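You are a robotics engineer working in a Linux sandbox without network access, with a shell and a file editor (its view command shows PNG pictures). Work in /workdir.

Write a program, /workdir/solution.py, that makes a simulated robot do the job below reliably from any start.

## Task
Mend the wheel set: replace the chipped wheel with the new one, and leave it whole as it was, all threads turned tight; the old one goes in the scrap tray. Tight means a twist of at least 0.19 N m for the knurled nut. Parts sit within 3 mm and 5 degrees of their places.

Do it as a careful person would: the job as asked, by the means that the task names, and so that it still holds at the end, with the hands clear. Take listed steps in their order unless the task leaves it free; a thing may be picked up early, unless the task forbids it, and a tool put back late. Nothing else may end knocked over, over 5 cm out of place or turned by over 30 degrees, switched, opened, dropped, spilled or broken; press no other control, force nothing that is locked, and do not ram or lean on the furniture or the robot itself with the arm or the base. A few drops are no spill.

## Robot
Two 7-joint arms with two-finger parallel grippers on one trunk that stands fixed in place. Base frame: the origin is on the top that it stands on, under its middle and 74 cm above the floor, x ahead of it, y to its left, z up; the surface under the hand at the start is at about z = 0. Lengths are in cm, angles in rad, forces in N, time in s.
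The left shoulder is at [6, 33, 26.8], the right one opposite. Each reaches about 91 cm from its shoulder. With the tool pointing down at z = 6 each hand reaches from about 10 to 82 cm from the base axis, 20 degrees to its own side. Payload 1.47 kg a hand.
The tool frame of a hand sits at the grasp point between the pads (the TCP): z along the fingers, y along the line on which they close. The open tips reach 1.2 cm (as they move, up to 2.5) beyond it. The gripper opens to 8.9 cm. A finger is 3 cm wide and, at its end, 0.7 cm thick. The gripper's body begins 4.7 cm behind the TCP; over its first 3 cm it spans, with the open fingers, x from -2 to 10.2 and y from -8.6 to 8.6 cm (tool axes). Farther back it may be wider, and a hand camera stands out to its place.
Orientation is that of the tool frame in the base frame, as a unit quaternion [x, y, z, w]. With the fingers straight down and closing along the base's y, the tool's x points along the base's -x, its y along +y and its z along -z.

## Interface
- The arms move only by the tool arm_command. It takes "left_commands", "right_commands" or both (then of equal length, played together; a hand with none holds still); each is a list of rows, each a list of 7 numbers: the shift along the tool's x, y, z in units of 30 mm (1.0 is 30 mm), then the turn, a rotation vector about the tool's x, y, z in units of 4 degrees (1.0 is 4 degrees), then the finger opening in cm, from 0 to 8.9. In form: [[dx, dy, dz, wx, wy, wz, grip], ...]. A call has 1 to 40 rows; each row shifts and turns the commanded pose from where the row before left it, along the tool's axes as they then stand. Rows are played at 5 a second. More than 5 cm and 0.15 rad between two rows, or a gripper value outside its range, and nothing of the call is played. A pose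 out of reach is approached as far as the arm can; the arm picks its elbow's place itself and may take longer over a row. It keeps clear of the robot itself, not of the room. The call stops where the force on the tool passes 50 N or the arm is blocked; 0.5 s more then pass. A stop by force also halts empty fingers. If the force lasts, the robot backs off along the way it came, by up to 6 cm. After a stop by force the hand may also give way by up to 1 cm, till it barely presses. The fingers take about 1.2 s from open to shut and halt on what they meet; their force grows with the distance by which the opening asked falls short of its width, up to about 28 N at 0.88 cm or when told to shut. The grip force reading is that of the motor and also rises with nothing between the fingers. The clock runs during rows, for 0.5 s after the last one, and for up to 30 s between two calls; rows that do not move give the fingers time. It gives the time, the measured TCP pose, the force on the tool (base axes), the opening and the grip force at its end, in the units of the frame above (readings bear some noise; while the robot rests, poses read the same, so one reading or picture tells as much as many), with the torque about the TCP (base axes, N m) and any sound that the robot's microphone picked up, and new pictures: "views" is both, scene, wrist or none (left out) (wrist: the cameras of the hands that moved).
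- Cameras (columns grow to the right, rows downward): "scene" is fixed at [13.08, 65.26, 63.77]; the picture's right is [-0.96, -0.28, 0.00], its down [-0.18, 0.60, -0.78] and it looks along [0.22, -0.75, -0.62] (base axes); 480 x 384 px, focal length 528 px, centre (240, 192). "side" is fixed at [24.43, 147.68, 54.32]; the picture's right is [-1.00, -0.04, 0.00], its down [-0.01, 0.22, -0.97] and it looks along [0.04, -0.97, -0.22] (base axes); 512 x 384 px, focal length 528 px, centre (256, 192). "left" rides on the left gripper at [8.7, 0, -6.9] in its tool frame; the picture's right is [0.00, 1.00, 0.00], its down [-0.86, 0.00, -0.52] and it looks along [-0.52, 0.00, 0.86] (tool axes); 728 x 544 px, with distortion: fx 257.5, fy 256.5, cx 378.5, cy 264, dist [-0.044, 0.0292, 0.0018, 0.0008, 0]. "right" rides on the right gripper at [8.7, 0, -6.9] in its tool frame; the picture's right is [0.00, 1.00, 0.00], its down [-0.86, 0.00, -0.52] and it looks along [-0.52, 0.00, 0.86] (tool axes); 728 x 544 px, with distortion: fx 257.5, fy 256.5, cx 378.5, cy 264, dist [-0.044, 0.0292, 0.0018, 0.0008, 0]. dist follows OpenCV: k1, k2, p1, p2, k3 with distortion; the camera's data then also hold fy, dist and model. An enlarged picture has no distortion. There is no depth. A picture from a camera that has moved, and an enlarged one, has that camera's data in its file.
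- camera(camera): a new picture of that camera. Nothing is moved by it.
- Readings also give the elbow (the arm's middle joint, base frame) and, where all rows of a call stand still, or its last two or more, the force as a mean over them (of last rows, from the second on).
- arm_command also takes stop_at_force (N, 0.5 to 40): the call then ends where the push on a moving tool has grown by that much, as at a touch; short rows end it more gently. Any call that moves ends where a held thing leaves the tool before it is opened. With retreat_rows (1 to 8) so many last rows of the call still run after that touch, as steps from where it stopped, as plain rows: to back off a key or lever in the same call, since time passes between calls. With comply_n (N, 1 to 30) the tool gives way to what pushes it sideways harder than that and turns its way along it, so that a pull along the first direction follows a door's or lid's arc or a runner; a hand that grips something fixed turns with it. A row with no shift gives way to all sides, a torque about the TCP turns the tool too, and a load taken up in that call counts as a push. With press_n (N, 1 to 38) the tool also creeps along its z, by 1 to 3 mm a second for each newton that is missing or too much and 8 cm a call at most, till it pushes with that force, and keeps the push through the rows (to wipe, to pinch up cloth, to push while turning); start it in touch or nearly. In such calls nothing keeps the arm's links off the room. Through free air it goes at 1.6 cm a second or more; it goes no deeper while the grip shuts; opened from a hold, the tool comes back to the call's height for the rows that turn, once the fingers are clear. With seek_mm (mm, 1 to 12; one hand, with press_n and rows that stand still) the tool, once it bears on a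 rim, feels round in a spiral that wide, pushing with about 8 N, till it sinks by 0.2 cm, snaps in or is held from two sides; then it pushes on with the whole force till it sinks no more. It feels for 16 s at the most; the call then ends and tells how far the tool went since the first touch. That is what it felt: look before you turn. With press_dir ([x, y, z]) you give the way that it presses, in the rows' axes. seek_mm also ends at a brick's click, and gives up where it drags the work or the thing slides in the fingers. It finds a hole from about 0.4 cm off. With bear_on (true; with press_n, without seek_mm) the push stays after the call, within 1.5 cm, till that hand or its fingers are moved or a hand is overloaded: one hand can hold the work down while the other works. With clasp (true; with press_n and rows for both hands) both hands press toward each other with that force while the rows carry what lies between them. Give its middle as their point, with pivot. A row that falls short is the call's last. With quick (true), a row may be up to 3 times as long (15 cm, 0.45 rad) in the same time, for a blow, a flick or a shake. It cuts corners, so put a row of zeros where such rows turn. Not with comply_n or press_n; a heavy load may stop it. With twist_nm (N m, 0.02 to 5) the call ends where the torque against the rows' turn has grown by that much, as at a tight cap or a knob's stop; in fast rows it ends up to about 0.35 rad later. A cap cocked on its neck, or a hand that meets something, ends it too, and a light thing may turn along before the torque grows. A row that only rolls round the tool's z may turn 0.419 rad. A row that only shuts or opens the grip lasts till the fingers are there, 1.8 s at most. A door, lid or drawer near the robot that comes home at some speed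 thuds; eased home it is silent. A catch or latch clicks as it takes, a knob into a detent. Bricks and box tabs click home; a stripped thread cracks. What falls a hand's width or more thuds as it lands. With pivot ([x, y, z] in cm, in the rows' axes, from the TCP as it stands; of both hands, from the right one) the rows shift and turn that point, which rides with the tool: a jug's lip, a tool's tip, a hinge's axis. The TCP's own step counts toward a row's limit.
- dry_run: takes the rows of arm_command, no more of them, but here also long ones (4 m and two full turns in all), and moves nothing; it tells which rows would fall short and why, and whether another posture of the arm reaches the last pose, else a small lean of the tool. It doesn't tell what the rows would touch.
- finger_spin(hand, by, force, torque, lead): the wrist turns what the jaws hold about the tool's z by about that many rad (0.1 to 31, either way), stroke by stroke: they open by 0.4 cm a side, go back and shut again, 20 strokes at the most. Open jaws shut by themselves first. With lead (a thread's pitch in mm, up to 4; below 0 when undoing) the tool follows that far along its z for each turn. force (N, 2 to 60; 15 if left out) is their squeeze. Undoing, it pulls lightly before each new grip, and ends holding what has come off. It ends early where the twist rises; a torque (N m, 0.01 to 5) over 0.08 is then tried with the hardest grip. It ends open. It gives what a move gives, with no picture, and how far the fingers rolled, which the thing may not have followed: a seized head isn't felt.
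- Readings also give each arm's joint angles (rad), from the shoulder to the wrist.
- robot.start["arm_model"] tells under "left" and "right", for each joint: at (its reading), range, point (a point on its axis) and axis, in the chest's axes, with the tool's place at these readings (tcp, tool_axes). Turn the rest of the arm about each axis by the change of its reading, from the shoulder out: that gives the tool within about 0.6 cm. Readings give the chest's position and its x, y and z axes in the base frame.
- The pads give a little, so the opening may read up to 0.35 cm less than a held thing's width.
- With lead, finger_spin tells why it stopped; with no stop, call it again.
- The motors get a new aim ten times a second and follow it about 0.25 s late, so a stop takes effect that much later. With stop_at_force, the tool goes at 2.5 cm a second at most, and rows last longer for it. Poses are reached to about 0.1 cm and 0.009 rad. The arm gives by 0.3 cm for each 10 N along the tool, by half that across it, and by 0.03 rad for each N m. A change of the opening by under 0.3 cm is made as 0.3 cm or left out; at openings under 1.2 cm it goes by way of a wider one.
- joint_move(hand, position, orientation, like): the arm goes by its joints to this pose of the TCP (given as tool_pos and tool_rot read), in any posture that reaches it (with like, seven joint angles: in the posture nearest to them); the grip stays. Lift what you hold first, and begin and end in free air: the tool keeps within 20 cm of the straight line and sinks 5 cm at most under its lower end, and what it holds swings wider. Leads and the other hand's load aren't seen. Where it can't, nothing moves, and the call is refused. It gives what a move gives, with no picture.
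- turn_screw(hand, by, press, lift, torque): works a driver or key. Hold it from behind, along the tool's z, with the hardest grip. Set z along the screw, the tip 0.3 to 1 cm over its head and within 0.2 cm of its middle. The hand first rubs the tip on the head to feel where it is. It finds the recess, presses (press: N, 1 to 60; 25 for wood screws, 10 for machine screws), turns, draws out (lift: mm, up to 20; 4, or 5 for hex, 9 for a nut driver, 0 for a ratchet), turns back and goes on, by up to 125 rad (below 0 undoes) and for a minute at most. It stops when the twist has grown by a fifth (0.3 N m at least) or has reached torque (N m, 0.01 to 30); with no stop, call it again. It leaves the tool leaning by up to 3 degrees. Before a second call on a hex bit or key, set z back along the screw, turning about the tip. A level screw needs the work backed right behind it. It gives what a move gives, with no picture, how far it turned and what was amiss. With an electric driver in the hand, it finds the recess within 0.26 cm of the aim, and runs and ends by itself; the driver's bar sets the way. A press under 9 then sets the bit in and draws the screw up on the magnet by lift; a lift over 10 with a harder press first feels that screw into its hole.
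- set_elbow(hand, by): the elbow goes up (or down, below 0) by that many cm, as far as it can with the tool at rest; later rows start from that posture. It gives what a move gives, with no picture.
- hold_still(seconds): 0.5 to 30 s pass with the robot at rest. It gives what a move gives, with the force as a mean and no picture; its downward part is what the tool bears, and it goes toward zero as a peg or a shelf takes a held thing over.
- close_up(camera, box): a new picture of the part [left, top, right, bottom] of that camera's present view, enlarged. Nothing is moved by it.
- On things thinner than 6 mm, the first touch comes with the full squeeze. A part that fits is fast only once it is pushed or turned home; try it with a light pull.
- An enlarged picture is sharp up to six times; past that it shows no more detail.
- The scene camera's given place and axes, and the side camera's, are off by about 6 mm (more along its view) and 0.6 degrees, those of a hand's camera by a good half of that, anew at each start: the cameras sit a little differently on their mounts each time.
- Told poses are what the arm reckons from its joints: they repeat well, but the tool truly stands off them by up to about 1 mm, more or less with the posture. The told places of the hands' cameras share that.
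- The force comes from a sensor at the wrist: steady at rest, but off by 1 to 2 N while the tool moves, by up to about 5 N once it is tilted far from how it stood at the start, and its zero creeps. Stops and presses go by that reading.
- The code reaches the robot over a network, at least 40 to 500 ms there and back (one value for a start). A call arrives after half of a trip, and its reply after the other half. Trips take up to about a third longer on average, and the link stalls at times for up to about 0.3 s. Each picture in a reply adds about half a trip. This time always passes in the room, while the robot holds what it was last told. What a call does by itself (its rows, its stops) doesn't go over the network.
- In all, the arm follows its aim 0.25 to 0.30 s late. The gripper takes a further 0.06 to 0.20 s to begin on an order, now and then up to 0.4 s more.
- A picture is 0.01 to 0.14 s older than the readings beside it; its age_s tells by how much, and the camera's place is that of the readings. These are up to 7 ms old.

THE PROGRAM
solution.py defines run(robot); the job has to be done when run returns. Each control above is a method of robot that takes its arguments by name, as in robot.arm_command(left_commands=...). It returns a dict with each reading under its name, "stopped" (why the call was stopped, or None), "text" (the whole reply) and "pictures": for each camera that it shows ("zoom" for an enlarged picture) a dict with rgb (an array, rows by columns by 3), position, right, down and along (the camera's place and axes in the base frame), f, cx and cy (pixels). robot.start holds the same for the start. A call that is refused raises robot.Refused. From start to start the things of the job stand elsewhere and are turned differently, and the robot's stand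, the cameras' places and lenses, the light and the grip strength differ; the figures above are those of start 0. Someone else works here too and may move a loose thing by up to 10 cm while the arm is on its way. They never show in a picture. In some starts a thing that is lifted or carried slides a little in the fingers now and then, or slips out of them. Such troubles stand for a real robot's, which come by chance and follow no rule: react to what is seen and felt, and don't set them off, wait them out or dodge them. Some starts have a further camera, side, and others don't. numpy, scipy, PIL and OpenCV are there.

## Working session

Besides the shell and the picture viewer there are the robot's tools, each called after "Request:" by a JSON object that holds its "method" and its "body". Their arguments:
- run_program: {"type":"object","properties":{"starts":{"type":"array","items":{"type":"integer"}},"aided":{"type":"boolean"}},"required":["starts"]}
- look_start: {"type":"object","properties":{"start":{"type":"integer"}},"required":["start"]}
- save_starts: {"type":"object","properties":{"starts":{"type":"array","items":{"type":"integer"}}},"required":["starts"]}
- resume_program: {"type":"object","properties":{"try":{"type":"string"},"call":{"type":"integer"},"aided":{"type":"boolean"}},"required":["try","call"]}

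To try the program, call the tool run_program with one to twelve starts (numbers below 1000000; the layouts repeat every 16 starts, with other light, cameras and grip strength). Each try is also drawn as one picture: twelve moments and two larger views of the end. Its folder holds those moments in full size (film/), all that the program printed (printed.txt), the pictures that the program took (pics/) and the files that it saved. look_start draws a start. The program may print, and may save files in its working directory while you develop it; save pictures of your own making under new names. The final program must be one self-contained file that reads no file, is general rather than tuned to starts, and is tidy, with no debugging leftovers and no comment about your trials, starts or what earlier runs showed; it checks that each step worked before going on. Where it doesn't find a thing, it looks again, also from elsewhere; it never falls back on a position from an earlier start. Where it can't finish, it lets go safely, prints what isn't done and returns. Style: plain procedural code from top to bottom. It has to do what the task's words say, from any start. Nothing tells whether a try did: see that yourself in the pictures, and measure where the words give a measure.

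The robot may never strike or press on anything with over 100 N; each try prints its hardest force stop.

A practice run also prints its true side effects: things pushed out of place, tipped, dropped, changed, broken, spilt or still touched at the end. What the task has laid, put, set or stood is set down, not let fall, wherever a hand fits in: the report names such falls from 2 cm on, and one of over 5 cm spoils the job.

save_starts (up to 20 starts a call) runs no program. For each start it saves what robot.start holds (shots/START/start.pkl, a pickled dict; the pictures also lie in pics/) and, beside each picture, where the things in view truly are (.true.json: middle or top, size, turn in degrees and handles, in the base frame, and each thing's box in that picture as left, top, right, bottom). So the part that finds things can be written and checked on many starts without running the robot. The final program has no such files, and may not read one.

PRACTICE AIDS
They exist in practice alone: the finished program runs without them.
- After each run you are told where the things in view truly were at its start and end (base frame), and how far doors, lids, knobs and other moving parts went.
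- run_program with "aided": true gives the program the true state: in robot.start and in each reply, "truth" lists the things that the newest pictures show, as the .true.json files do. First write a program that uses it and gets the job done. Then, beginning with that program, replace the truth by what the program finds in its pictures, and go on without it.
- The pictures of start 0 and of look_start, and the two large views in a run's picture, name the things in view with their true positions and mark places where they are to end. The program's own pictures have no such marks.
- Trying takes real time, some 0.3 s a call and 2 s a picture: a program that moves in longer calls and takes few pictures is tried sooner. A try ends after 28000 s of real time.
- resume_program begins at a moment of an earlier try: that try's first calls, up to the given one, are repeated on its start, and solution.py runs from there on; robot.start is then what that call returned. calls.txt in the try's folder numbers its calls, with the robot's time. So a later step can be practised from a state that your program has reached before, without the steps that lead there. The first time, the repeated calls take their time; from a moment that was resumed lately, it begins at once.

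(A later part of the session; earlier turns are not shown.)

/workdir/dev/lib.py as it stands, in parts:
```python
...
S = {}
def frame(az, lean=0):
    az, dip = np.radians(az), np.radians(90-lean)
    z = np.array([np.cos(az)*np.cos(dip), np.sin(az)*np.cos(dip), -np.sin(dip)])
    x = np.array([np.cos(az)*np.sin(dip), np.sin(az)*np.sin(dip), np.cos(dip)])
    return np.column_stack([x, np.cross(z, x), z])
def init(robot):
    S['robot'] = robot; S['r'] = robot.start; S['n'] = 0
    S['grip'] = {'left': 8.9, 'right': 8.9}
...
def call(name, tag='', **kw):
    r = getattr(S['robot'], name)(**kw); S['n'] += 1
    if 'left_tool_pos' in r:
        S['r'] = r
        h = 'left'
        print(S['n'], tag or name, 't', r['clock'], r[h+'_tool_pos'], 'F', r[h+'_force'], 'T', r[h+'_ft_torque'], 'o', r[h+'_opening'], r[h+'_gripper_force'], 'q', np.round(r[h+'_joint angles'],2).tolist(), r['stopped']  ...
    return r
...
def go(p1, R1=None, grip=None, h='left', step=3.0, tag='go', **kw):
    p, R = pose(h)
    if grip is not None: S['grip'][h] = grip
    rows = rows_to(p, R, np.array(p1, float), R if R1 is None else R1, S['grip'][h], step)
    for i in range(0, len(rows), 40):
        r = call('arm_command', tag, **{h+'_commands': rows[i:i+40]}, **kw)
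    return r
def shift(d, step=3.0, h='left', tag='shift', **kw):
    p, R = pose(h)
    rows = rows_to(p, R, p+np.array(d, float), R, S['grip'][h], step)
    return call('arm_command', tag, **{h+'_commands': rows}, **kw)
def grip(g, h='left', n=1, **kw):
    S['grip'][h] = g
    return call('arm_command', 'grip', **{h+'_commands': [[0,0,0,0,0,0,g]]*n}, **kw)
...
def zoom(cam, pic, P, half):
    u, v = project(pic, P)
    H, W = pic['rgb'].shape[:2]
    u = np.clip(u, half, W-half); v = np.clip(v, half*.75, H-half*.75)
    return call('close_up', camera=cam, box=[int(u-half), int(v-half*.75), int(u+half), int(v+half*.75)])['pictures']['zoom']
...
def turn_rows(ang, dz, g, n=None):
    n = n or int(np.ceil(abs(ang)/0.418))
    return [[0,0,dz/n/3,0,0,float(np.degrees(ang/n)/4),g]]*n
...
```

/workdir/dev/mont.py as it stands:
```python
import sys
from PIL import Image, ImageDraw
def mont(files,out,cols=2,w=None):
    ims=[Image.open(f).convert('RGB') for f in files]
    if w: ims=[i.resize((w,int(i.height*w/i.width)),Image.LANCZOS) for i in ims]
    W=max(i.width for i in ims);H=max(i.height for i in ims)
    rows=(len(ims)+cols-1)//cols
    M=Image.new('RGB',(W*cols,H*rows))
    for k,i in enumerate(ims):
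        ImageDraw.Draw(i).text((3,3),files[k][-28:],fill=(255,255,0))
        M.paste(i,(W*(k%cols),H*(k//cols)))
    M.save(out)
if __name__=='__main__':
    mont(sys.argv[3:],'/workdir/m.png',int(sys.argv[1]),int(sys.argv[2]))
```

```bash
cd /workdir && sed -e 's/stopped in row \([0-9]*\) (left hand): the force on the tool changed.*/TOUCH \1/' -e "s/\['stops so far[^]]*\]//" runs/007_start0/printed.txt | cut -c1-230 | head -66; ls runs/007_start0/pics | grep png | tr '\n' ' '
```

```text
2 shift t 91.0 [21.08, -9.97, 20.76] F [0.5, 0.0, -0.9] T [0.01, 0.07, 0.0] o 3.56 27.1 q [0.66, -0.03, 0.57, 2.13, 0.02, 1.04, 2.44]  
3 arm_command t 93.0 [20.99, -10.02, 20.78] F [0.3, 0.0, -0.8] T [0.0, 0.04, 0.0] o 3.56 27.7 q [0.69, -0.03, 0.53, 2.13, 0.03, 1.03, -0.35]  
4 go t 95.2 [31.07, -26.98, 19.97] F [0.2, -0.2, -1.1] T [0.02, 0.03, 0.0] o 3.56 27.9 q [0.92, 0.7, 0.4, 1.17, -0.27, 1.32, -0.26]  
5 go t 97.1 [31.12, -26.91, 3.34] F [0.1, 0.1, -0.8] T [-0.02, 0.01, 0.0] o 3.56 27.5 q [0.92, 0.88, 0.36, 1.36, -0.34, 0.97, -0.22]  
6 shift t 98.9 [31.15, -26.91, 2.76] F [0.2, -0.1, 0.6] T [0.03, 0.04, 0.0] o 3.56 27.9 q [0.93, 0.89, 0.35, 1.36, -0.34, 0.96, -0.22] TOUCH 6
7 grip t 100.1 [31.15, -26.91, 2.75] F [0.0, -0.1, 0.2] T [0.01, 0.01, 0.0] o 5.16 0.1 q [0.93, 0.89, 0.35, 1.36, -0.34, 0.96, -0.22]  ['left_mean force: [0.08, -0.09, 0.22]']
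8 shift t 101.9 [31.05, -26.85, 20.73] F [0.0, -0.1, 0.1] T [0.01, 0.0, -0.01] o 5.16 0.2 q [0.93, 0.7, 0.4, 1.15, -0.26, 1.34, -0.27]  
9 go t 103.9 [21.04, -9.97, 19.93] F [-0.1, 0.0, 0.1] T [0.01, -0.01, 0.0] o 4.56 0.1 q [0.74, -0.02, 0.5, 2.14, 0.0, 1.01, -0.34]  
10 go t 105.1 [20.98, -10.08, 13.99] F [0.1, 0.0, 0.1] T [-0.01, 0.02, 0.0] o 4.56 0.1 q [0.74, 0.08, 0.5, 2.22, -0.06, 0.85, -0.29]  
11 grip t 106.8 [20.96, -10.08, 14.0] F [0.0, 0.0, 0.4] T [0.01, 0.06, 0.0] o 2.81 28.2 q [0.74, 0.08, 0.5, 2.22, -0.05, 0.85, -0.3]  ['left_mean force: [0.1, -0.1, 0.18]']
13 shift t 108.7 [20.98, -10.03, 19.99] F [0.2, -0.1, -0.8] T [0.01, 0.03, 0.0] o 2.81 27.9 q [0.73, -0.02, 0.5, 2.14, 0.01, 1.02, -0.35]  
14 go t 110.5 [23.08, -23.78, 19.95] F [0.2, 0.1, -0.9] T [-0.03, 0.03, 0.0] o 2.81 27.6 q [0.89, 0.48, 0.5, 1.54, -0.24, 1.18, -0.14]  ['left hand out of reach, approached as far as the arm can: row 5 (row 5: the arm would meet t
15 go t 111.3 [23.13, -23.88, 19.77] F [-0.1, 0.3, -0.7] T [-0.05, -0.01, 0.0] o 2.81 27.5 q [0.89, 0.49, 0.49, 1.54, -0.24, 1.18, -0.14]  ['left hand out of reach, approached as far as the arm can: row 1 (row 1: the arm would mee
16 shift t 113.5 [23.13, -23.85, 18.2] F [0.1, -0.2, -0.7] T [0.03, 0.01, 0.0] o 2.81 27.9 q [0.89, 0.5, 0.49, 1.56, -0.25, 1.14, -0.13]  
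17 grip t 114.7 [23.15, -23.87, 18.23] F [0.2, 0.1, 0.3] T [-0.01, 0.03, 0.0] o 4.59 0.0 q [0.89, 0.5, 0.49, 1.56, -0.25, 1.14, -0.13]  ['left_mean force: [0.1, -0.04, -0.13]', 'heard: thud']
18 shift t 115.5 [23.15, -23.89, 19.65] F [-0.2, -0.2, 0.1] T [0.02, -0.03, -0.01] o 4.59 0.0 q [0.89, 0.49, 0.49, 1.53, -0.24, 1.18, -0.14]  ['left hand out of reach, approached as far as the arm can: row 1 (row 1: the arm would 
green
19 go t 117.5 [21.08, -9.0, 20.1] F [-0.3, -0.2, -0.7] T [-0.06, -0.02, 0.04] o 7.4 0.0 q [0.9, -0.33, 0.35, 2.65, 1.5, 0.32, -1.67]  
20 go t 118.3 [20.97, -9.06, 19.99] F [-0.3, -0.2, -0.2] T [0.0, -0.04, 0.04] o 7.4 0.1 q [0.9, -0.32, 0.36, 2.65, 1.51, 0.31, -1.66]  
21 go t 121.8 [20.97, -9.11, 12.83] F [-0.4, 0.0, -0.1] T [-0.02, -0.04, 0.05] o 7.4 0.1 q [0.86, -0.09, 0.39, 2.59, 2.03, 0.28, -2.24]  
22 go t 123.2 [20.95, -9.04, 11.89] F [-0.2, -0.4, -0.1] T [0.03, -0.02, 0.02] o 7.4 0.1 q [0.85, -0.06, 0.39, 2.58, 2.07, 0.29, -2.31]  
23 grip t 125.0 [20.97, -9.02, 11.88] F [-0.3, 0.0, 0.1] T [-0.02, -0.03, 0.04] o 5.59 27.0 q [0.85, -0.06, 0.39, 2.58, 2.07, 0.29, -2.31]  ['left_mean force: [-0.15, -0.08, 0.09]']
25 go t 126.7 [20.96, -9.05, 18.96] F [-0.3, 0.0, -1.4] T [-0.06, -0.03, 0.03] o 5.59 26.8 q [0.94, -0.29, 0.33, 2.64, 1.56, 0.29, -1.73]  
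27 go t 128.3 [32.06, -11.06, 18.95] F [-0.1, -0.1, -1.0] T [-0.02, -0.02, 0.02] o 5.59 26.9 q [0.78, -0.05, 0.19, 2.41, 1.36, 0.42, -1.78]  
28 go t 130.1 [31.96, -11.02, 3.3] F [-0.2, -0.1, -0.9] T [0.0, -0.02, 0.02] o 5.59 27.0 q [0.79, 0.38, 0.18, 2.3, 2.03, 0.41, -2.57]  
29 shift t 131.9 [31.94, -11.08, 2.7] F [-0.6, -0.3, 0.0] T [0.0, -0.05, 0.07] o 5.59 26.8 q [0.8, 0.39, 0.17, 2.29, 2.05, 0.42, -2.59] TOUCH 6
30 grip t 133.1 [31.94, -11.08, 2.7] F [-0.7, -0.1, -0.2] T [-0.03, -0.07, 0.07] o 7.4 0.0 q [0.8, 0.39, 0.17, 2.29, 2.05, 0.42, -2.59]  ['left_mean force: [-0.38, -0.1, -0.18]']
31 shift t 134.1 [31.92, -10.93, 7.63] F [-0.1, -0.2, -0.1] T [0.01, -0.02, 0.01] o 7.4 0.1 q [0.78, 0.25, 0.2, 2.34, 1.88, 0.38, -2.37]  
32 shift t 135.5 [31.89, -10.92, 19.61] F [0.0, 0.1, -0.3] T [-0.06, -0.01, 0.01] o 7.4 0.1 q [0.76, -0.07, 0.22, 2.41, 1.34, 0.43, -1.74]  
long
33 go t 136.9 [20.99, -8.82, 20.03] F [-0.5, -0.2, -0.6] T [-0.04, -0.05, 0.04] o 5.0 0.1 q [0.89, -0.34, 0.36, 2.66, 1.5, 0.32, -1.66]  
34 go t 137.7 [21.05, -8.85, 20.06] F [-0.4, -0.1, -0.5] T [-0.04, -0.05, 0.05] o 5.0 0.1 q [0.89, -0.33, 0.36, 2.65, 1.5, 0.33, -1.66]  
35 go t 142.0 [21.03, -8.85, 11.1] F [-0.3, 0.0, -0.1] T [-0.02, -0.02, 0.03] o 5.0 0.2 q [0.84, -0.04, 0.4, 2.58, 2.12, 0.3, -2.38]  
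36 go t 143.4 [21.0, -8.82, 10.08] F [-0.4, -0.3, -0.2] T [0.01, -0.04, 0.05] o 4.97 0.1 q [0.83, -0.01, 0.4, 2.57, 2.18, 0.3, -2.45]  
37 grip t 145.2 [21.0, -8.82, 10.08] F [-0.6, -0.2, -0.1] T [0.01, -0.03, 0.03] o 3.21 28.1 q [0.83, -0.01, 0.4, 2.57, 2.18, 0.3, -2.45]  ['left_mean force: [-0.5, -0.21, -0.17]']
39 go t 147.1 [20.94, -8.72, 18.93] F [-0.3, 0.1, -1.2] T [-0.03, -0.03, 0.03] o 3.21 27.5 q [0.88, -0.31, 0.38, 2.66, 1.59, 0.31, -1.75]  
41 go t 148.9 [32.02, -3.8, 19.12] F [0.5, -0.8, -1.5] T [0.03, 0.03, -0.02] o 3.21 28.2 q [0.68, -0.25, 0.15, 2.59, 1.33, 0.54, -1.85]  
42 go t 150.7 [31.98, -3.8, 3.56] F [0.1, 0.1, -1.6] T [-0.07, 0.02, -0.01] o 3.21 27.8 q [0.69, 0.24, 0.14, 2.5, 1.96, 0.51, -2.62]  
43 shift t 152.5 [31.93, -3.92, 2.91] F [-0.6, -0.1, -0.3] T [-0.03, -0.02, 0.04] o 3.21 28.3 q [0.74, 0.26, 0.09, 2.49, 1.98, 0.52, -2.64] TOUCH 6
44 grip t 153.7 [31.89, -3.81, 2.9] F [-0.1, -0.2, -0.3] T [-0.01, -0.02, 0.02] o 5.05 0.0 q [0.74, 0.26, 0.09, 2.49, 1.98, 0.53, -2.64]  ['left_mean force: [-0.2, -0.13, -0.22]']
45 shift t 154.7 [31.9, -3.76, 7.96] F [-0.1, 0.0, -0.4] T [-0.05, -0.02, 0.01] o 5.05 0.0 q [0.73, 0.09, 0.11, 2.54, 1.8, 0.49, -2.41]  
46 shift t 156.1 [31.9, -3.76, 19.87] F [-0.3, -0.1, -0.6] T [-0.05, -0.03, 0.03] o 5.05 0.0 q [0.7, -0.26, 0.13, 2.59, 1.28, 0.55, -1.79]  
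white
47 go t 157.8 [21.02, -9.11, 20.09] F [-0.2, 0.1, -0.7] T [-0.09, -0.02, 0.02] o 7.45 0.1 q [0.88, -0.33, 0.36, 2.65, 1.49, 0.33, -1.65]  
48 go t 158.6 [21.09, -9.08, 19.97] F [-0.1, -0.4, -0.4] T [-0.01, -0.01, 0.01] o 7.45 0.1 q [0.89, -0.32, 0.36, 2.65, 1.52, 0.32, -1.68]  
49 go t 163.5 [20.95, -9.03, 9.27] F [0.0, 0.2, -0.3] T [-0.06, -0.01, 0.02] o 7.45 0.0 q [0.82, 0.03, 0.4, 2.55, 2.24, 0.3, -2.52]  
50 go t 164.9 [20.96, -9.02, 8.3] F [-0.5, -0.1, -0.6] T [-0.06, -0.05, 0.06] o 7.45 0.1 q [0.82, 0.06, 0.39, 2.55, 2.28, 0.31, -2.57]  
51 grip t 166.7 [20.98, -9.0, 8.3] F [-0.1, -0.1, -0.2] T [-0.04, -0.01, 0.0] o 5.59 27.2 q [0.82, 0.06, 0.39, 2.55, 2.28, 0.31, -2.57]  ['left_mean force: [-0.22, 0.07, -0.13]']
53 go t 169.0 [20.97, -9.02, 18.98] F [-0.4, 0.0, -1.3] T [-0.05, -0.04, 0.04] o 5.59 27.4 q [0.87, -0.3, 0.39, 2.64, 1.59, 0.32, -1.75]  
55 go t 171.1 [31.99, 2.97, 19.06] F [0.2, 0.2, -1.2] T [-0.05, 0.0, 0.0] o 5.59 27.8 q [0.64, -0.41, 0.01, 2.73, 1.19, 0.65, -1.85]  
56 go t 173.0 [32.0, 2.81, 4.12] F [-0.5, -0.9, 0.1] T [-0.03, -0.02, 0.09] o 5.59 27.3 q [0.68, 0.12, -0.02, 2.66, 1.84, 0.62, -2.63] stopped in row 6 (left hand): the force on the tool passed its limit at 57 N (the readings are 
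57 shift t 174.1 [32.0, 2.85, 4.13] F [0.1, 0.3, 0.2] T [-0.03, 0.01, 0.04] o 5.59 27.6 q [0.68, 0.11, -0.02, 2.66, 1.84, 0.62, -2.63] TOUCH 2
58 grip t 175.3 [32.01, 2.84, 4.13] F [0.1, -0.3, -0.5] T [-0.06, -0.03, 0.05] o 7.37 0.0 q [0.68, 0.11, -0.02, 2.66, 1.84, 0.62, -2.63]  ['left_mean force: [0.15, -0.19, -0.38]', 'stops so far: 1, the hardest at 57 N']
59 shift t 176.3 [31.95, 2.93, 9.15] F [-0.1, 0.0, -0.5] T [-0.06, -0.01, 0.01] o 7.4 0.1 q [0.68, -0.08, -0.01, 2.71, 1.64, 0.59, -2.38]  
60 shift t 177.8 [32.0, 2.87, 21.1] F [-0.2, 0.2, -0.5] T [-0.09, -0.01, 0.02] o 7.4 0.1 q [0.61, -0.46, 0.02, 2.72, 1.13, 0.69, -1.78]  
short
61 go t 180.3 [20.97, -8.7, 20.07] F [0.0, -0.1, -0.5] T [-0.05, 0.01, 0.0] o 5.0 0.2 q [0.87, -0.34, 0.37, 2.66, 1.51, 0.34, -1.66]  
62 go t 181.1 [21.0, -8.81, 19.99] F [-0.2, 0.0, -0.2] T [-0.04, -0.02, 0.03] o 4.97 0.1 q [0.87, -0.34, 0.38, 2.66, 1.52, 0.32, -1.67]  
63 go t 187.3 [20.88, -8.84, 8.34] F [-0.3, 0.1, -0.4] T [-0.06, -0.03, 0.03] o 5.0 0.0 q [0.8, 0.06, 0.41, 2.55, 2.29, 0.31, -2.59]  
64 go t 188.7 [21.03, -8.81, 7.28] F [-0.2, -0.1, -0.6] T [-0.06, -0.01, 0.03] o 5.0 0.1 q [0.8, 0.09, 0.4, 2.54, 2.34, 0.33, -2.66]  
65 grip t 190.5 [20.99, -8.8, 7.24] F [-0.2, 0.2, 0.1] T [-0.05, -0.05, 0.07] o 3.21 27.8 q [0.8, 0.09, 0.4, 2.54, 2.34, 0.33, -2.66]  ['left_mean force: [-0.05, 0.04, -0.19]', 'stops so far: 1, the hardest at 57 N']
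67 go t 192.8 [21.06, -8.82, 18.99] F [-0.2, 0.0, -1.3] T [-0.07, -0.01, 0.02] o 3.21 28.4 q [0.85, -0.31, 0.4, 2.65, 1.57, 0.32, -1.74]  
69 go t 194.5 [10.99, -11.82, 19.01] F [-0.2, 0.3, -1.1] T [-0.07, -0.02, 0.03] o 3.21 28.3 q [1.02, -0.26, 0.6, 2.59, 1.82, 0.08, -1.69]  
70 go t 196.3 [11.02, -11.88, 3.5] F [-0.2, -0.3, -0.7] T [0.01, -0.02, 0.03] o 3.21 28.3 q [1.31, 0.23, 0.14, 2.48, 2.93, 0.35, -3.06]  
71 shift t 198.1 [10.92, -11.88, 2.83] F [-0.3, -0.2, -0.1] T [-0.09, -0.01, 0.01] o 3.21 27.3 q [1.45, 0.25, 0.0, 2.48, 2.91, 0.38, -3.01] TOUCH 6
72 grip t 199.3 [10.92, -11.88, 2.83] F [0.0, 0.0, -0.5] T [-0.06, 0.01, 0.0] o 5.0 0.0 q [1.45, 0.25, 0.0, 2.48, 2.91, 0.38, -3.01]  ['left_mean force: [-0.15, 0.04, -0.38]', 'stops so far: 1, the hardest at 57 N']
047_zoom.png 048_side.png 059_left.png 062_zoom.png 063_left.png 072_left.png 074_left.png 077_zoom.png 078_left.png 079_zoom.png 085_left.png 088_left.png 091_left.png 093_zoom.png 094_left.png 095_zoom.png 101_left.png 104_left.png 107_left.png 109_zoom.png 110_left.png 111_zoom.png 117_left.png 120_left.png 123_left.png 125_zoom.png 126_left.png 127_zoom.png 133_left.png 136_left.png 139_left.png 141_zoom.png 142_left.png 143_zoom.png 149_left.png 
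```

```bash
cd /workdir && grep -m1 "out of reach" runs/007_start0/printed.txt | cut -c150-; cd runs/007_start0/pics; python3 /workdir/dev/mont.py 4 480 062_zoom.png 077_zoom.png 125_zoom.png 141_zoom.png 079_zoom.png 095_zoom.png 111_zoom.png 127_zoom.png 143_zoom.png 063_left.png 136_left.png 149_left.png
```

```text
ut of reach, approached as far as the arm can: row 5 (row 5: the arm would meet the other arm; short by 0.5 cm and 0.0 rad)']
```

View /workdir/m.png

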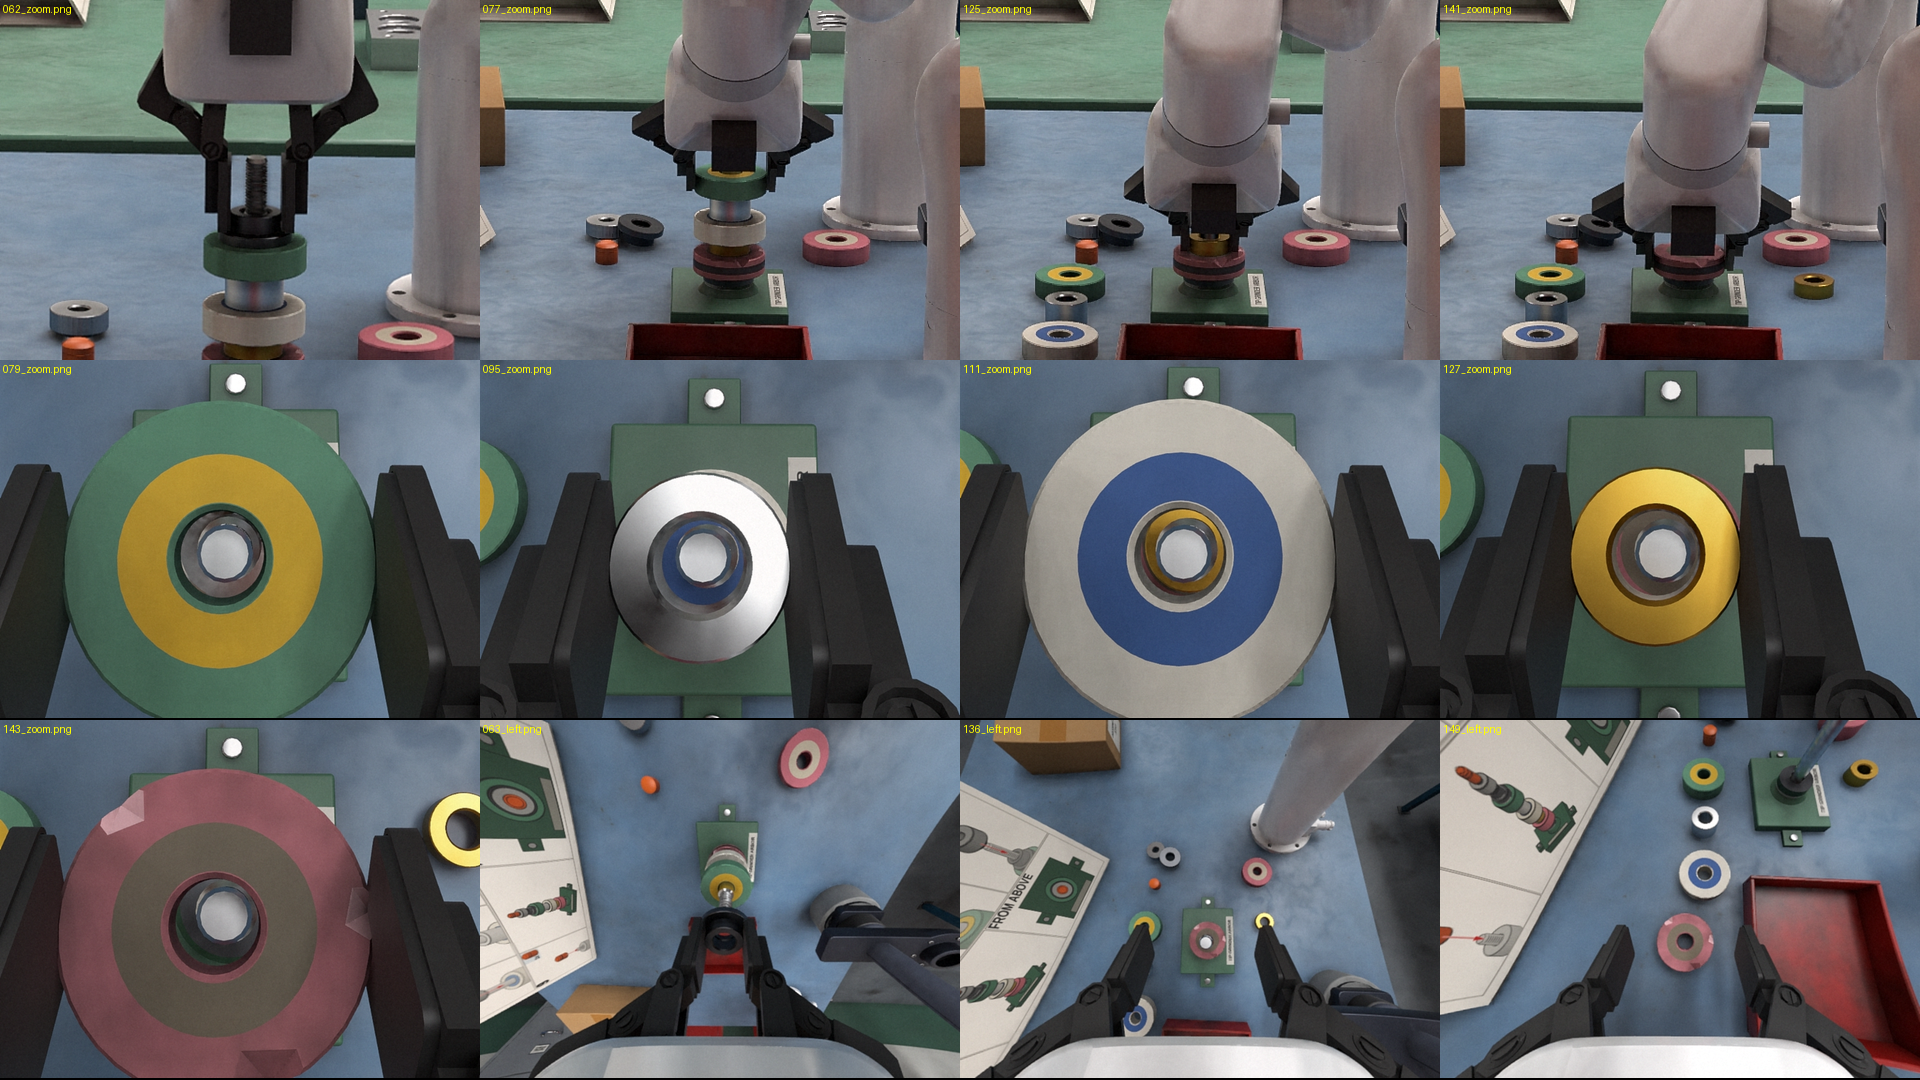

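```bash
cd /workdir && cat dev/lib.py > solution.py; cat >> solution.py <<'EOF'

def run(robot):
    init(robot)
    side = call('camera', camera='side')['pictures']['side']
    S['grip']['left']=0
    r = call('camera', camera='left')
    zoom('left', r['pictures']['left'], [21,-10,16.5], 80)
    go([21,-10,18.8]); go([21,-10,18.8])
    shift([0,0,-4], step=0.2, stop_at_force=4)
    zoom('side', side, [21,-10,15], 42)
    for i in range(9):
        if i<5:
            r = call('arm_command', 'do', left_commands=[[0,0,0.15/3,0,0,0,0]]+turn_rows(5.0, 0.14, 0)+[[0,0,0,0,0,0,0]]*2, twist_nm=0.1)
            a = 5.0
        else:
            a = 0
            for k in range(10):
                r = call('arm_command', 'do', left_commands=[[0,0,(0.15 if k==0 else 0)/3,0,0,0,0]]+turn_rows(0.5, 0.014, 0, 10)+[[0,0,0,0,0,0,0]]*2, twist_nm=0.1)
                a += 0.5
                if r['stopped']: break
        if r['stopped']: break
        call('arm_command', 'back', left_commands=[[0,0,-0.15/3,0,0,0,0],[0,0,0,0,0,0,4.6]]+turn_rows(-a, 0, 4.6)+[[0,0,0,0,0,0,0]])
    zoom('side', side, [21,-10,15], 42)
    for k in range(40):
        r = call('arm_command', 'tight', left_commands=turn_rows(0.02, 0, 0, 1)+[[0,0,0,0,0,0,0]]*2)
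        if abs(r['left_ft_torque'][2])>0.9 or 'heard' in r['text']: break
    grip(4.6)
    shift([0,0,7])
    V = frame(-90)
    call('arm_command', left_commands=turn_rows(S['r']['left_joint angles'][6]+0.35, 0, 4.6))
    go([31,-20.1,20], V, 3.6)
    r = go([31,-20.1,2.7], V, views='wrist')
    zoom('left', r['pictures']['left'], [31,-20.1,1], 60)
    grip(0)
    shift([0,0,18])
    go([21,-10,19], V)
    r = go([21,-10,19], V, views='wrist')
    zoom('left', r['pictures']['left'], [21,-10,16.5], 60)
    shift([0,0,-3], step=0.2, stop_at_force=3)
    for k in range(14):
        r = shift([0,0,-0.15])
        if 'heard' in r['text']: print('HEARD')
        if r['left_force'][2] > 32: break
    zoom('side', side, [21,-10,15], 42)
    grip(4)
    shift([0,0,7])
    zoom('side', side, [21,-10,15], 42)
EOF
```

```text
(no output)
```

Request:
{"method": "resume_program", "body": {"try": "006_start0", "call": 34}}

```text
start 0: the program ran to its end; ended at 315 s after 115 calls; force stops 0; side effects: none; picture: runs/008_start0/film.png
truly, at the start (base frame, cm): new wheel middle [11.8, -22.5, 0.8], turned 158.0 degrees; white wheel middle [21.0, -10.0, 6.4], turned -90.0 degrees; long spacer middle [21.0, -10.0, 8.2], turned -90.0 degrees; green wheel middle [21.0, -10.0, 10.0], turned -90.0 degrees; clamping flange middle [21.0, -10.0, 11.6], turned -90.0 degrees; knurled nut middle [21.0, -10.0, 13.3], turned -90.0 degrees; thread cap middle [21.0, -10.0, 15.2], turned -90.0 degrees; chipped wheel middle [21.0, -10.0, 3.6], turned -90.0 degrees; scrap tray top [22.0, 10.0, 0.4], turned -90.0 degrees; leaflet middle [55.9, -8.0, 13.3], turned -106.0 degrees; scrap tray middle [22.0, 10.0, 1.4], turned -90.0 degrees; dressing stick carton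 middle [53.0, -57.0, 3.0], turned -83.0 degrees
truly, at the end (base frame, cm): new wheel middle [11.8, -22.5, 0.8], turned 158.0 degrees; white wheel middle [21.0, -10.0, 6.4], turned -90.0 degrees; long spacer middle [21.0, -10.0, 8.2], turned -90.0 degrees; green wheel middle [21.0, -10.0, 10.0], turned -90.0 degrees; clamping flange middle [21.0, -10.0, 11.6], turned -90.0 degrees; knurled nut middle [21.0, -10.0, 13.3], turned 39.0 degrees; thread cap middle [21.0, -10.0, 15.3], turned -90.0 degrees; chipped wheel middle [21.0, -10.0, 3.6], turned -90.0 degrees; scrap tray top [22.0, 10.0, 0.4], turned -90.0 degrees; scrap tray middle [22.0, 10.0, 1.4], turned -90.0 degrees; leaflet middle [55.9, -8.0, 13.3], turned -106.0 degrees
ow's line, as far along as the tool got ["stopped in row 8 (left hand): the force on the tool changed by as much as was asked; the commanded pose now lies on the row's line, as far along as the tool got"]
98 shift t 300.0 [21.03, -9.98, 17.87] F [-0.9, 0.7, 2.5] T [0.03, 0.01, 0.0] o 1.89 28.4 q [0.56, 0.01, 0.68, 2.18, -0.01, 0.96, -0.33]  
99 shift t 301.6 [21.0, -9.9, 17.59] F [-0.4, -1.0, 0.0] T [-0.08, -0.02, 0.0] o 1.89 27.8 q [0.56, 0.01, 0.68, 2.18, -0.01, 0.95, -0.33]  
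100 shift t 302.4 [21.02, -9.92, 17.41] F [-2.3, -0.8, 0.7] T [-0.09, 0.05, 0.0] o 1.89 27.8 q [0.56, 0.02, 0.68, 2.19, -0.01, 0.94, -0.33]  
101 shift t 303.2 [21.02, -9.92, 17.25] F [-0.7, -0.4, -0.5] T [-0.14, 0.05, 0.01] o 1.89 27.9 q [0.56, 0.02, 0.68, 2.19, -0.02, 0.94, -0.32]  
102 shift t 304.0 [21.02, -9.93, 17.08] F [-2.3, -1.0, -0.1] T [-0.11, 0.04, 0.0] o 1.89 28.1 q [0.56, 0.02, 0.68, 2.19, -0.02, 0.93, -0.32]  
103 shift t 304.8 [21.02, -9.93, 17.03] F [-2.2, -1.1, 1.9] T [-0.09, 0.06, 0.0] o 1.89 28.2 q [0.56, 0.02, 0.68, 2.19, -0.02, 0.93, -0.32]  
104 shift t 305.6 [21.01, -9.92, 17.03] F [-1.1, -1.3, 3.3] T [-0.07, 0.02, 0.0] o 1.89 27.9 q [0.56, 0.02, 0.68, 2.19, -0.02, 0.93, -0.32]  
105 shift t 306.4 [21.03, -9.96, 17.03] F [-2.6, 0.8, 7.5] T [-0.06, -0.01, 0.0] o 1.89 28.1 q [0.56, 0.03, 0.68, 2.19, -0.02, 0.93, -0.32]  
106 shift t 307.2 [21.02, -9.97, 17.04] F [-3.5, 1.3, 9.8] T [0.01, 0.08, 0.0] o 1.89 27.8 q [0.56, 0.02, 0.68, 2.19, -0.02, 0.93, -0.32]  
107 shift t 308.0 [21.01, -9.99, 17.04] F [-3.0, 3.6, 13.9] T [0.05, 0.09, 0.0] o 1.89 28.7 q [0.56, 0.02, 0.68, 2.19, -0.02, 0.93, -0.32]  
108 shift t 308.8 [21.01, -10.0, 17.04] F [-4.9, 4.9, 16.6] T [0.04, 0.11, 0.0] o 1.89 28.1 q [0.56, 0.03, 0.68, 2.19, -0.02, 0.93, -0.32]  
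109 shift t 309.6 [21.01, -10.0, 17.03] F [-5.8, 7.5, 20.7] T [0.07, 0.14, 0.0] o 1.89 27.8 q [0.56, 0.03, 0.68, 2.19, -0.02, 0.93, -0.32]  
110 shift t 310.4 [21.01, -10.02, 16.99] F [-6.3, 7.9, 22.3] T [0.09, 0.09, 0.0] o 1.89 27.0 q [0.56, 0.03, 0.68, 2.19, -0.02, 0.93, -0.32]  
111 shift t 311.2 [21.02, -10.07, 16.87] F [-5.5, 5.8, 21.3] T [0.08, 0.11, 0.0] o 1.89 28.4 q [0.56, 0.03, 0.68, 2.19, -0.03, 0.92, -0.32]  
113 grip t 313.4 [21.01, -10.0, 16.88] F [0.0, 0.4, -0.2] T [-0.07, 0.0, 0.0] o 4.0 0.0 q [0.56, 0.03, 0.68, 2.2, -0.02, 0.92, -0.32]  ['left_mean force: [-0.18, 0.19, -0.12]']
114 shift t 314.6 [21.03, -9.84, 22.71] F [0.0, 0.1, -0.6] T [-0.01, 0.0, 0.0] o 4.0 0.0 q [0.55, -0.07, 0.67, 2.1, 0.04, 1.09, -0.38]
```

```bash
cd /workdir && cat > dev/pp.sh <<'EOF'
sed -e 's/stopped in row \([0-9]*\) (left hand): the force on the tool changed.*/TOUCH \1/' -e "s/'stops so far[^']*'//" -e "s/'left_mean force: \[[^]]*\]'//" -e 's/q \[\([^,]*, \)\{6\}/j7 [/' -e 's/\[, \]//; s/\[\]//' $1
EOF
sh dev/pp.sh runs/008_start0/printed.txt | cut -c1-200 | awk 'NR<=12 || (NR>=30 && NR<=62) || NR>=76' | head -64
```

```text
4 go t 91.2 [21.04, -9.99, 18.81] F [0.1, -0.1, -1.2] T [0.01, 0.01, 0.0] o 3.56 27.6 j7 [2.46]  
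5 go t 92.0 [20.91, -10.04, 18.79] F [0.2, -0.2, -1.0] T [0.03, 0.03, 0.0] o 3.56 28.3 j7 [2.46]  
6 shift t 95.5 [20.98, -9.99, 16.25] F [0.3, 0.3, 0.3] T [0.0, -0.02, 0.01] o 3.56 28.3 j7 [2.48] TOUCH 15
8 do t 100.0 [20.97, -9.98, 16.13] F [0.7, 0.7, 3.1] T [0.08, -0.03, 0.04] o 3.56 28.8 j7 [-2.51]  
9 back t 105.0 [20.96, -10.01, 16.13] F [0.0, 0.1, 0.1] T [0.0, 0.01, 0.0] o 3.59 27.7 j7 [2.49]  
10 do t 110.2 [21.01, -10.0, 15.98] F [2.2, 1.8, 2.7] T [-0.02, 0.01, 0.03] o 3.59 27.5 j7 [-2.5]  
11 back t 115.0 [20.98, -9.97, 16.01] F [-0.1, 0.0, 0.2] T [-0.01, -0.05, 0.03] o 3.59 28.0 j7 [2.49]  
12 do t 119.0 [20.97, -9.97, 15.87] F [-0.1, -0.4, 2.9] T [0.21, -0.02, 0.03] o 3.59 27.6 j7 [-2.51]  
13 back t 123.8 [20.96, -9.99, 15.92] F [1.4, -0.3, 0.3] T [-0.02, 0.03, 0.02] o 3.56 28.0 j7 [2.49]  
14 do t 127.8 [21.0, -10.0, 15.77] F [2.1, 1.2, 2.5] T [0.06, 0.0, 0.03] o 3.56 27.8 j7 [-2.5]  
15 back t 132.6 [20.97, -10.04, 15.77] F [0.1, -0.1, 0.2] T [0.02, 0.01, 0.03] o 3.56 27.5 j7 [2.49]  
16 do t 136.2 [21.01, -10.03, 15.61] F [2.4, 0.9, 2.5] T [0.09, -0.18, 0.01] o 3.56 27.9 j7 [-2.49]  
34 do t 200.4 [20.98, -9.95, 15.56] F [1.1, 4.3, 3.7] T [0.01, 0.03, 0.04] o 3.59 28.3 j7 [-0.49]  
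35 do t 203.6 [20.99, -9.96, 15.55] F [2.8, -0.5, 0.4] T [0.09, 0.08, 0.02] o 3.59 28.4 j7 [-0.99]  
36 do t 206.8 [21.01, -9.97, 15.53] F [3.6, 0.3, 0.1] T [0.02, 0.03, 0.04] o 3.59 28.3 j7 [-1.49]  
37 do t 210.0 [20.98, -9.99, 15.54] F [2.9, 0.7, 0.4] T [-0.02, 0.0, 0.04] o 3.59 27.8 j7 [-1.97]  
38 do t 213.3 [20.98, -10.0, 15.52] F [3.2, 0.9, 0.3] T [-0.04, 0.0, 0.03] o 3.56 27.7 j7 [-2.48]  
39 back t 218.2 [20.97, -10.01, 15.64] F [-0.7, 0.6, 0.3] T [-0.04, 0.02, 0.02] o 3.51 27.9 j7 [2.5]  
40 do t 221.4 [20.96, -10.01, 15.63] F [-1.2, 1.1, 2.4] T [-0.01, 0.0, 0.03] o 3.51 28.6 j7 [2.0]  
41 do t 224.7 [20.96, -10.0, 15.61] F [-1.0, 1.4, 2.7] T [-0.06, -0.03, 0.04] o 3.51 28.2 j7 [1.51]  
42 do t 227.9 [20.96, -9.99, 15.6] F [-0.5, 1.0, 2.9] T [-0.02, 0.06, 0.04] o 3.51 28.0 j7 [1.02]  
43 do t 231.1 [20.96, -9.99, 15.59] F [-0.6, 1.1, 2.5] T [-0.04, 0.0, 0.04] o 3.51 27.9 j7 [0.51]  
44 do t 233.7 [20.97, -9.99, 15.58] F [0.4, 0.1, 0.4] T [-0.01, 0.03, -0.16] o 3.51 28.0 j7 [0.13] stopped in row 10 (left hand): the torque grew by the amount asked; the commanded pose is now the mea
46 tight t 235.0 [20.97, -9.98, 15.58] F [-0.2, -0.2, -0.1] T [-0.01, -0.01, 0.16] o 3.51 27.6 j7 [0.13]  
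47 tight t 236.2 [20.97, -9.98, 15.58] F [0.0, -0.2, 0.0] T [-0.01, 0.02, 0.18] o 3.51 28.0 j7 [0.1]  
48 tight t 237.4 [20.97, -9.98, 15.58] F [0.0, 0.1, 0.0] T [-0.03, 0.02, 0.19] o 3.51 28.1 j7 [0.08]  
49 tight t 238.6 [20.97, -9.98, 15.58] F [0.0, -0.2, -0.1] T [0.0, 0.02, 0.21] o 3.51 28.0 j7 [0.07]  
50 tight t 239.8 [20.97, -9.98, 15.58] F [-0.2, 0.2, -0.1] T [-0.06, 0.01, 0.22] o 3.51 27.7 j7 [0.04]  
51 tight t 241.0 [20.97, -9.98, 15.58] F [-0.1, -0.1, -0.2] T [-0.02, 0.01, 0.23] o 3.51 27.9 j7 [0.03]  
52 tight t 242.2 [20.97, -9.98, 15.58] F [-0.1, -0.2, -0.2] T [-0.02, 0.0, 0.25] o 3.51 28.0 j7 [0.01]  
53 tight t 243.4 [20.97, -9.99, 15.58] F [-0.2, -0.2, -0.2] T [-0.03, -0.01, 0.25] o 3.51 27.9 j7 [-0.01]  
54 tight t 244.6 [20.97, -9.99, 15.58] F [-0.1, -0.4, 0.2] T [0.01, 0.0, 0.28] o 3.51 28.0 j7 [-0.03]  
55 tight t 245.8 [20.97, -9.99, 15.58] F [-0.3, -0.3, 0.0] T [-0.01, -0.02, 0.28] o 3.51 28.1 j7 [-0.05]  
56 tight t 247.0 [20.97, -9.99, 15.57] F [-0.2, -0.1, -0.1] T [-0.04, 0.02, 0.29] o 3.51 27.9 j7 [-0.07]  
57 tight t 248.2 [20.97, -9.99, 15.57] F [-0.3, -0.4, -0.3] T [0.0, -0.01, 0.32] o 3.51 27.8 j7 [-0.09]  
58 tight t 249.4 [20.97, -9.99, 15.57] F [-0.5, -0.4, -0.1] T [0.0, -0.04, 0.33] o 3.51 27.9 j7 [-0.11]  
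59 tight t 250.6 [20.97, -9.99, 15.57] F [-0.1, -0.2, -0.1] T [-0.02, 0.02, 0.3] o 3.51 28.0 j7 [-0.13]  
60 tight t 251.8 [20.97, -9.99, 15.57] F [-0.2, -0.1, -0.1] T [-0.03, 0.0, 0.33] o 3.51 27.6 j7 [-0.15]  
61 tight t 253.0 [20.97, -9.99, 15.57] F [-0.1, -0.3, -0.2] T [0.0, 0.02, 0.31] o 3.51 28.2 j7 [-0.17]  
62 tight t 254.2 [20.97, -9.99, 15.57] F [-0.3, -0.2, -0.2] T [-0.04, 0.0, 0.33] o 3.51 28.0 j7 [-0.19]  
63 tight t 255.4 [20.97, -9.99, 15.57] F [-0.3, -0.2, -0.1] T [-0.01, 0.0, 0.35] o 3.51 27.9 j7 [-0.21]  
64 tight t 256.6 [20.97, -9.98, 15.57] F [-0.6, 0.4, -0.1] T [-0.08, -0.03, 0.4] o 3.51 27.7 j7 [-0.23]  
65 tight t 257.8 [20.97, -9.98, 15.57] F [-0.4, -0.1, -0.3] T [-0.02, 0.01, 0.44] o 3.51 27.9 j7 [-0.25]  
66 tight t 259.1 [20.97, -9.97, 15.57] F [-0.5, -0.1, -0.2] T [-0.03, 0.0, 0.51] o 3.56 28.0 j7 [-0.27]  
67 tight t 260.3 [20.98, -9.96, 15.57] F [-0.2, -0.2, -0.2] T [-0.01, 0.01, 0.45] o 3.56 28.1 j7 [-0.29]  
81 tight t 277.2 [20.99, -9.91, 15.57] F [0.3, -0.1, -0.1] T [0.02, 0.06, 0.17] o 3.56 28.2 j7 [-0.58]  
82 tight t 278.4 [20.99, -9.9, 15.57] F [-0.1, 0.3, 0.1] T [-0.04, -0.02, 0.21] o 3.51 27.6 j7 [-0.6]  
83 tight t 279.6 [20.98, -9.93, 15.57] F [2.6, 0.5, -0.2] T [-0.01, 0.01, 0.25] o 3.51 27.6 j7 [-0.61]  
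84 tight t 280.9 [20.98, -9.94, 15.57] F [0.4, -0.2, -0.2] T [-0.02, -0.01, 0.29] o 3.51 28.3 j7 [-0.63]  
85 tight t 282.1 [20.99, -9.92, 15.57] F [-0.1, 0.0, 0.0] T [0.0, -0.04, 0.39] o 3.56 27.9 j7 [-0.65]  
86 grip t 283.2 [20.99, -9.92, 15.57] F [0.1, 0.2, -0.1] T [-0.03, 0.01, 0.0] o 4.56 0.2 j7 [-0.66]  
87 shift t 284.5 [20.95, -9.9, 22.57] F [0.0, -0.1, 0.0] T [0.01, -0.02, 0.0] o 4.56 0.3 j7 [-0.72]  
88 arm_command t 285.3 [20.96, -9.91, 22.57] F [-0.1, 0.1, -0.2] T [-0.02, -0.02, 0.0] o 4.56 0.0 j7 [-0.36]  
89 go t 287.7 [30.98, -20.14, 20.11] F [-0.1, 0.1, -0.2] T [0.0, -0.02, -0.01] o 3.56 0.1 j7 [-0.26]  
90 go t 289.5 [30.93, -20.08, 2.64] F [-0.3, 0.0, 0.3] T [0.01, -0.04, 0.01] o 3.56 0.1 j7 [-0.17]  
92 grip t 291.1 [30.93, -20.04, 2.63] F [0.1, 0.2, 0.1] T [-0.02, 0.02, 0.0] o 1.89 27.8 j7 [-0.17]  
93 shift t 293.6 [31.02, -20.03, 20.57] F [-0.3, 0.1, -0.2] T [-0.01, -0.04, 0.0] o 1.89 27.9 j7 [-0.27]  
94 go t 296.0 [20.95, -10.16, 19.21] F [-0.3, 0.1, -0.2] T [-0.02, -0.04, 0.0] o 1.89 28.1 j7 [-0.34]  
95 go t 297.0 [21.08, -9.97, 18.89] F [0.1, 0.3, 0.0] T [-0.05, 0.01, 0.0] o 1.89 27.8 j7 [-0.34]  
97 shift t 299.2 [21.04, -9.97, 17.87] F [-0.5, 0.0, 0.1] T [-0.01, -0.01, 0.0] o 1.89 28.4 j7 [-0.33] TOUCH 8
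98 shift t 300.0 [21.03, -9.98, 17.87] F [-0.9, 0.7, 2.5] T [0.03, 0.01, 0.0] o 1.89 28.4 j7 [-0.33]  
99 shift t 301.6 [21.0, -9.9, 17.59] F [-0.4, -1.0, 0.0] T [-0.08, -0.02, 0.0] o 1.89 27.8 j7 [-0.33]  
100 shift t 302.4 [21.02, -9.92, 17.41] F [-2.3, -0.8, 0.7] T [-0.09, 0.05, 0.0] o 1.89 27.8 j7 [-0.33]  
101 shift t 303.2 [21.02, -9.92, 17.25] F [-0.7, -0.4, -0.5] T [-0.14, 0.05, 0.01] o 1.89 27.9 j7 [-0.32]  
```

```bash
cd /workdir && cat dev/lib.py > solution.py; cat >> solution.py <<'EOF'

def run(robot):
    init(robot)
    side = call('camera', camera='side')['pictures']['side']
    S['grip']['left']=4
    grip(0)
    go([21,-10,19.0]); go([21,-10,19.0])
    shift([0,0,-1], step=0.2, stop_at_force=3)
    for k in range(14):
        r = shift([0,0,-0.15])
        if r['left_force'][2] > 36: break
    zoom('side', side, [21,-10,15], 42)
    shift([0,0,4])
    shift([0,0,-5], step=0.2, stop_at_force=3)
    shift([0,0,4])
    grip(4)
    go([21,-10,16.9]); go([21,-10,16.9])
    grip(0)
    for k in range(16):
        r = shift([0,0,0.1])
        if 'heard' in r['text']: break
EOF
cd runs/008_start0/pics; ls | grep png | tr '\n' ' ';  python3 /workdir/dev/mont.py 3 600 $(ls *zoom.png | tail -8 | sed -n '1p;2p;4p;5p;6p;8p')
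```

```text
048_zoom.png 049_side.png 050_left.png 051_zoom.png 056_zoom.png 107_zoom.png 156_left.png 157_zoom.png 161_left.png 162_zoom.png 179_zoom.png 182_zoom.png 
```

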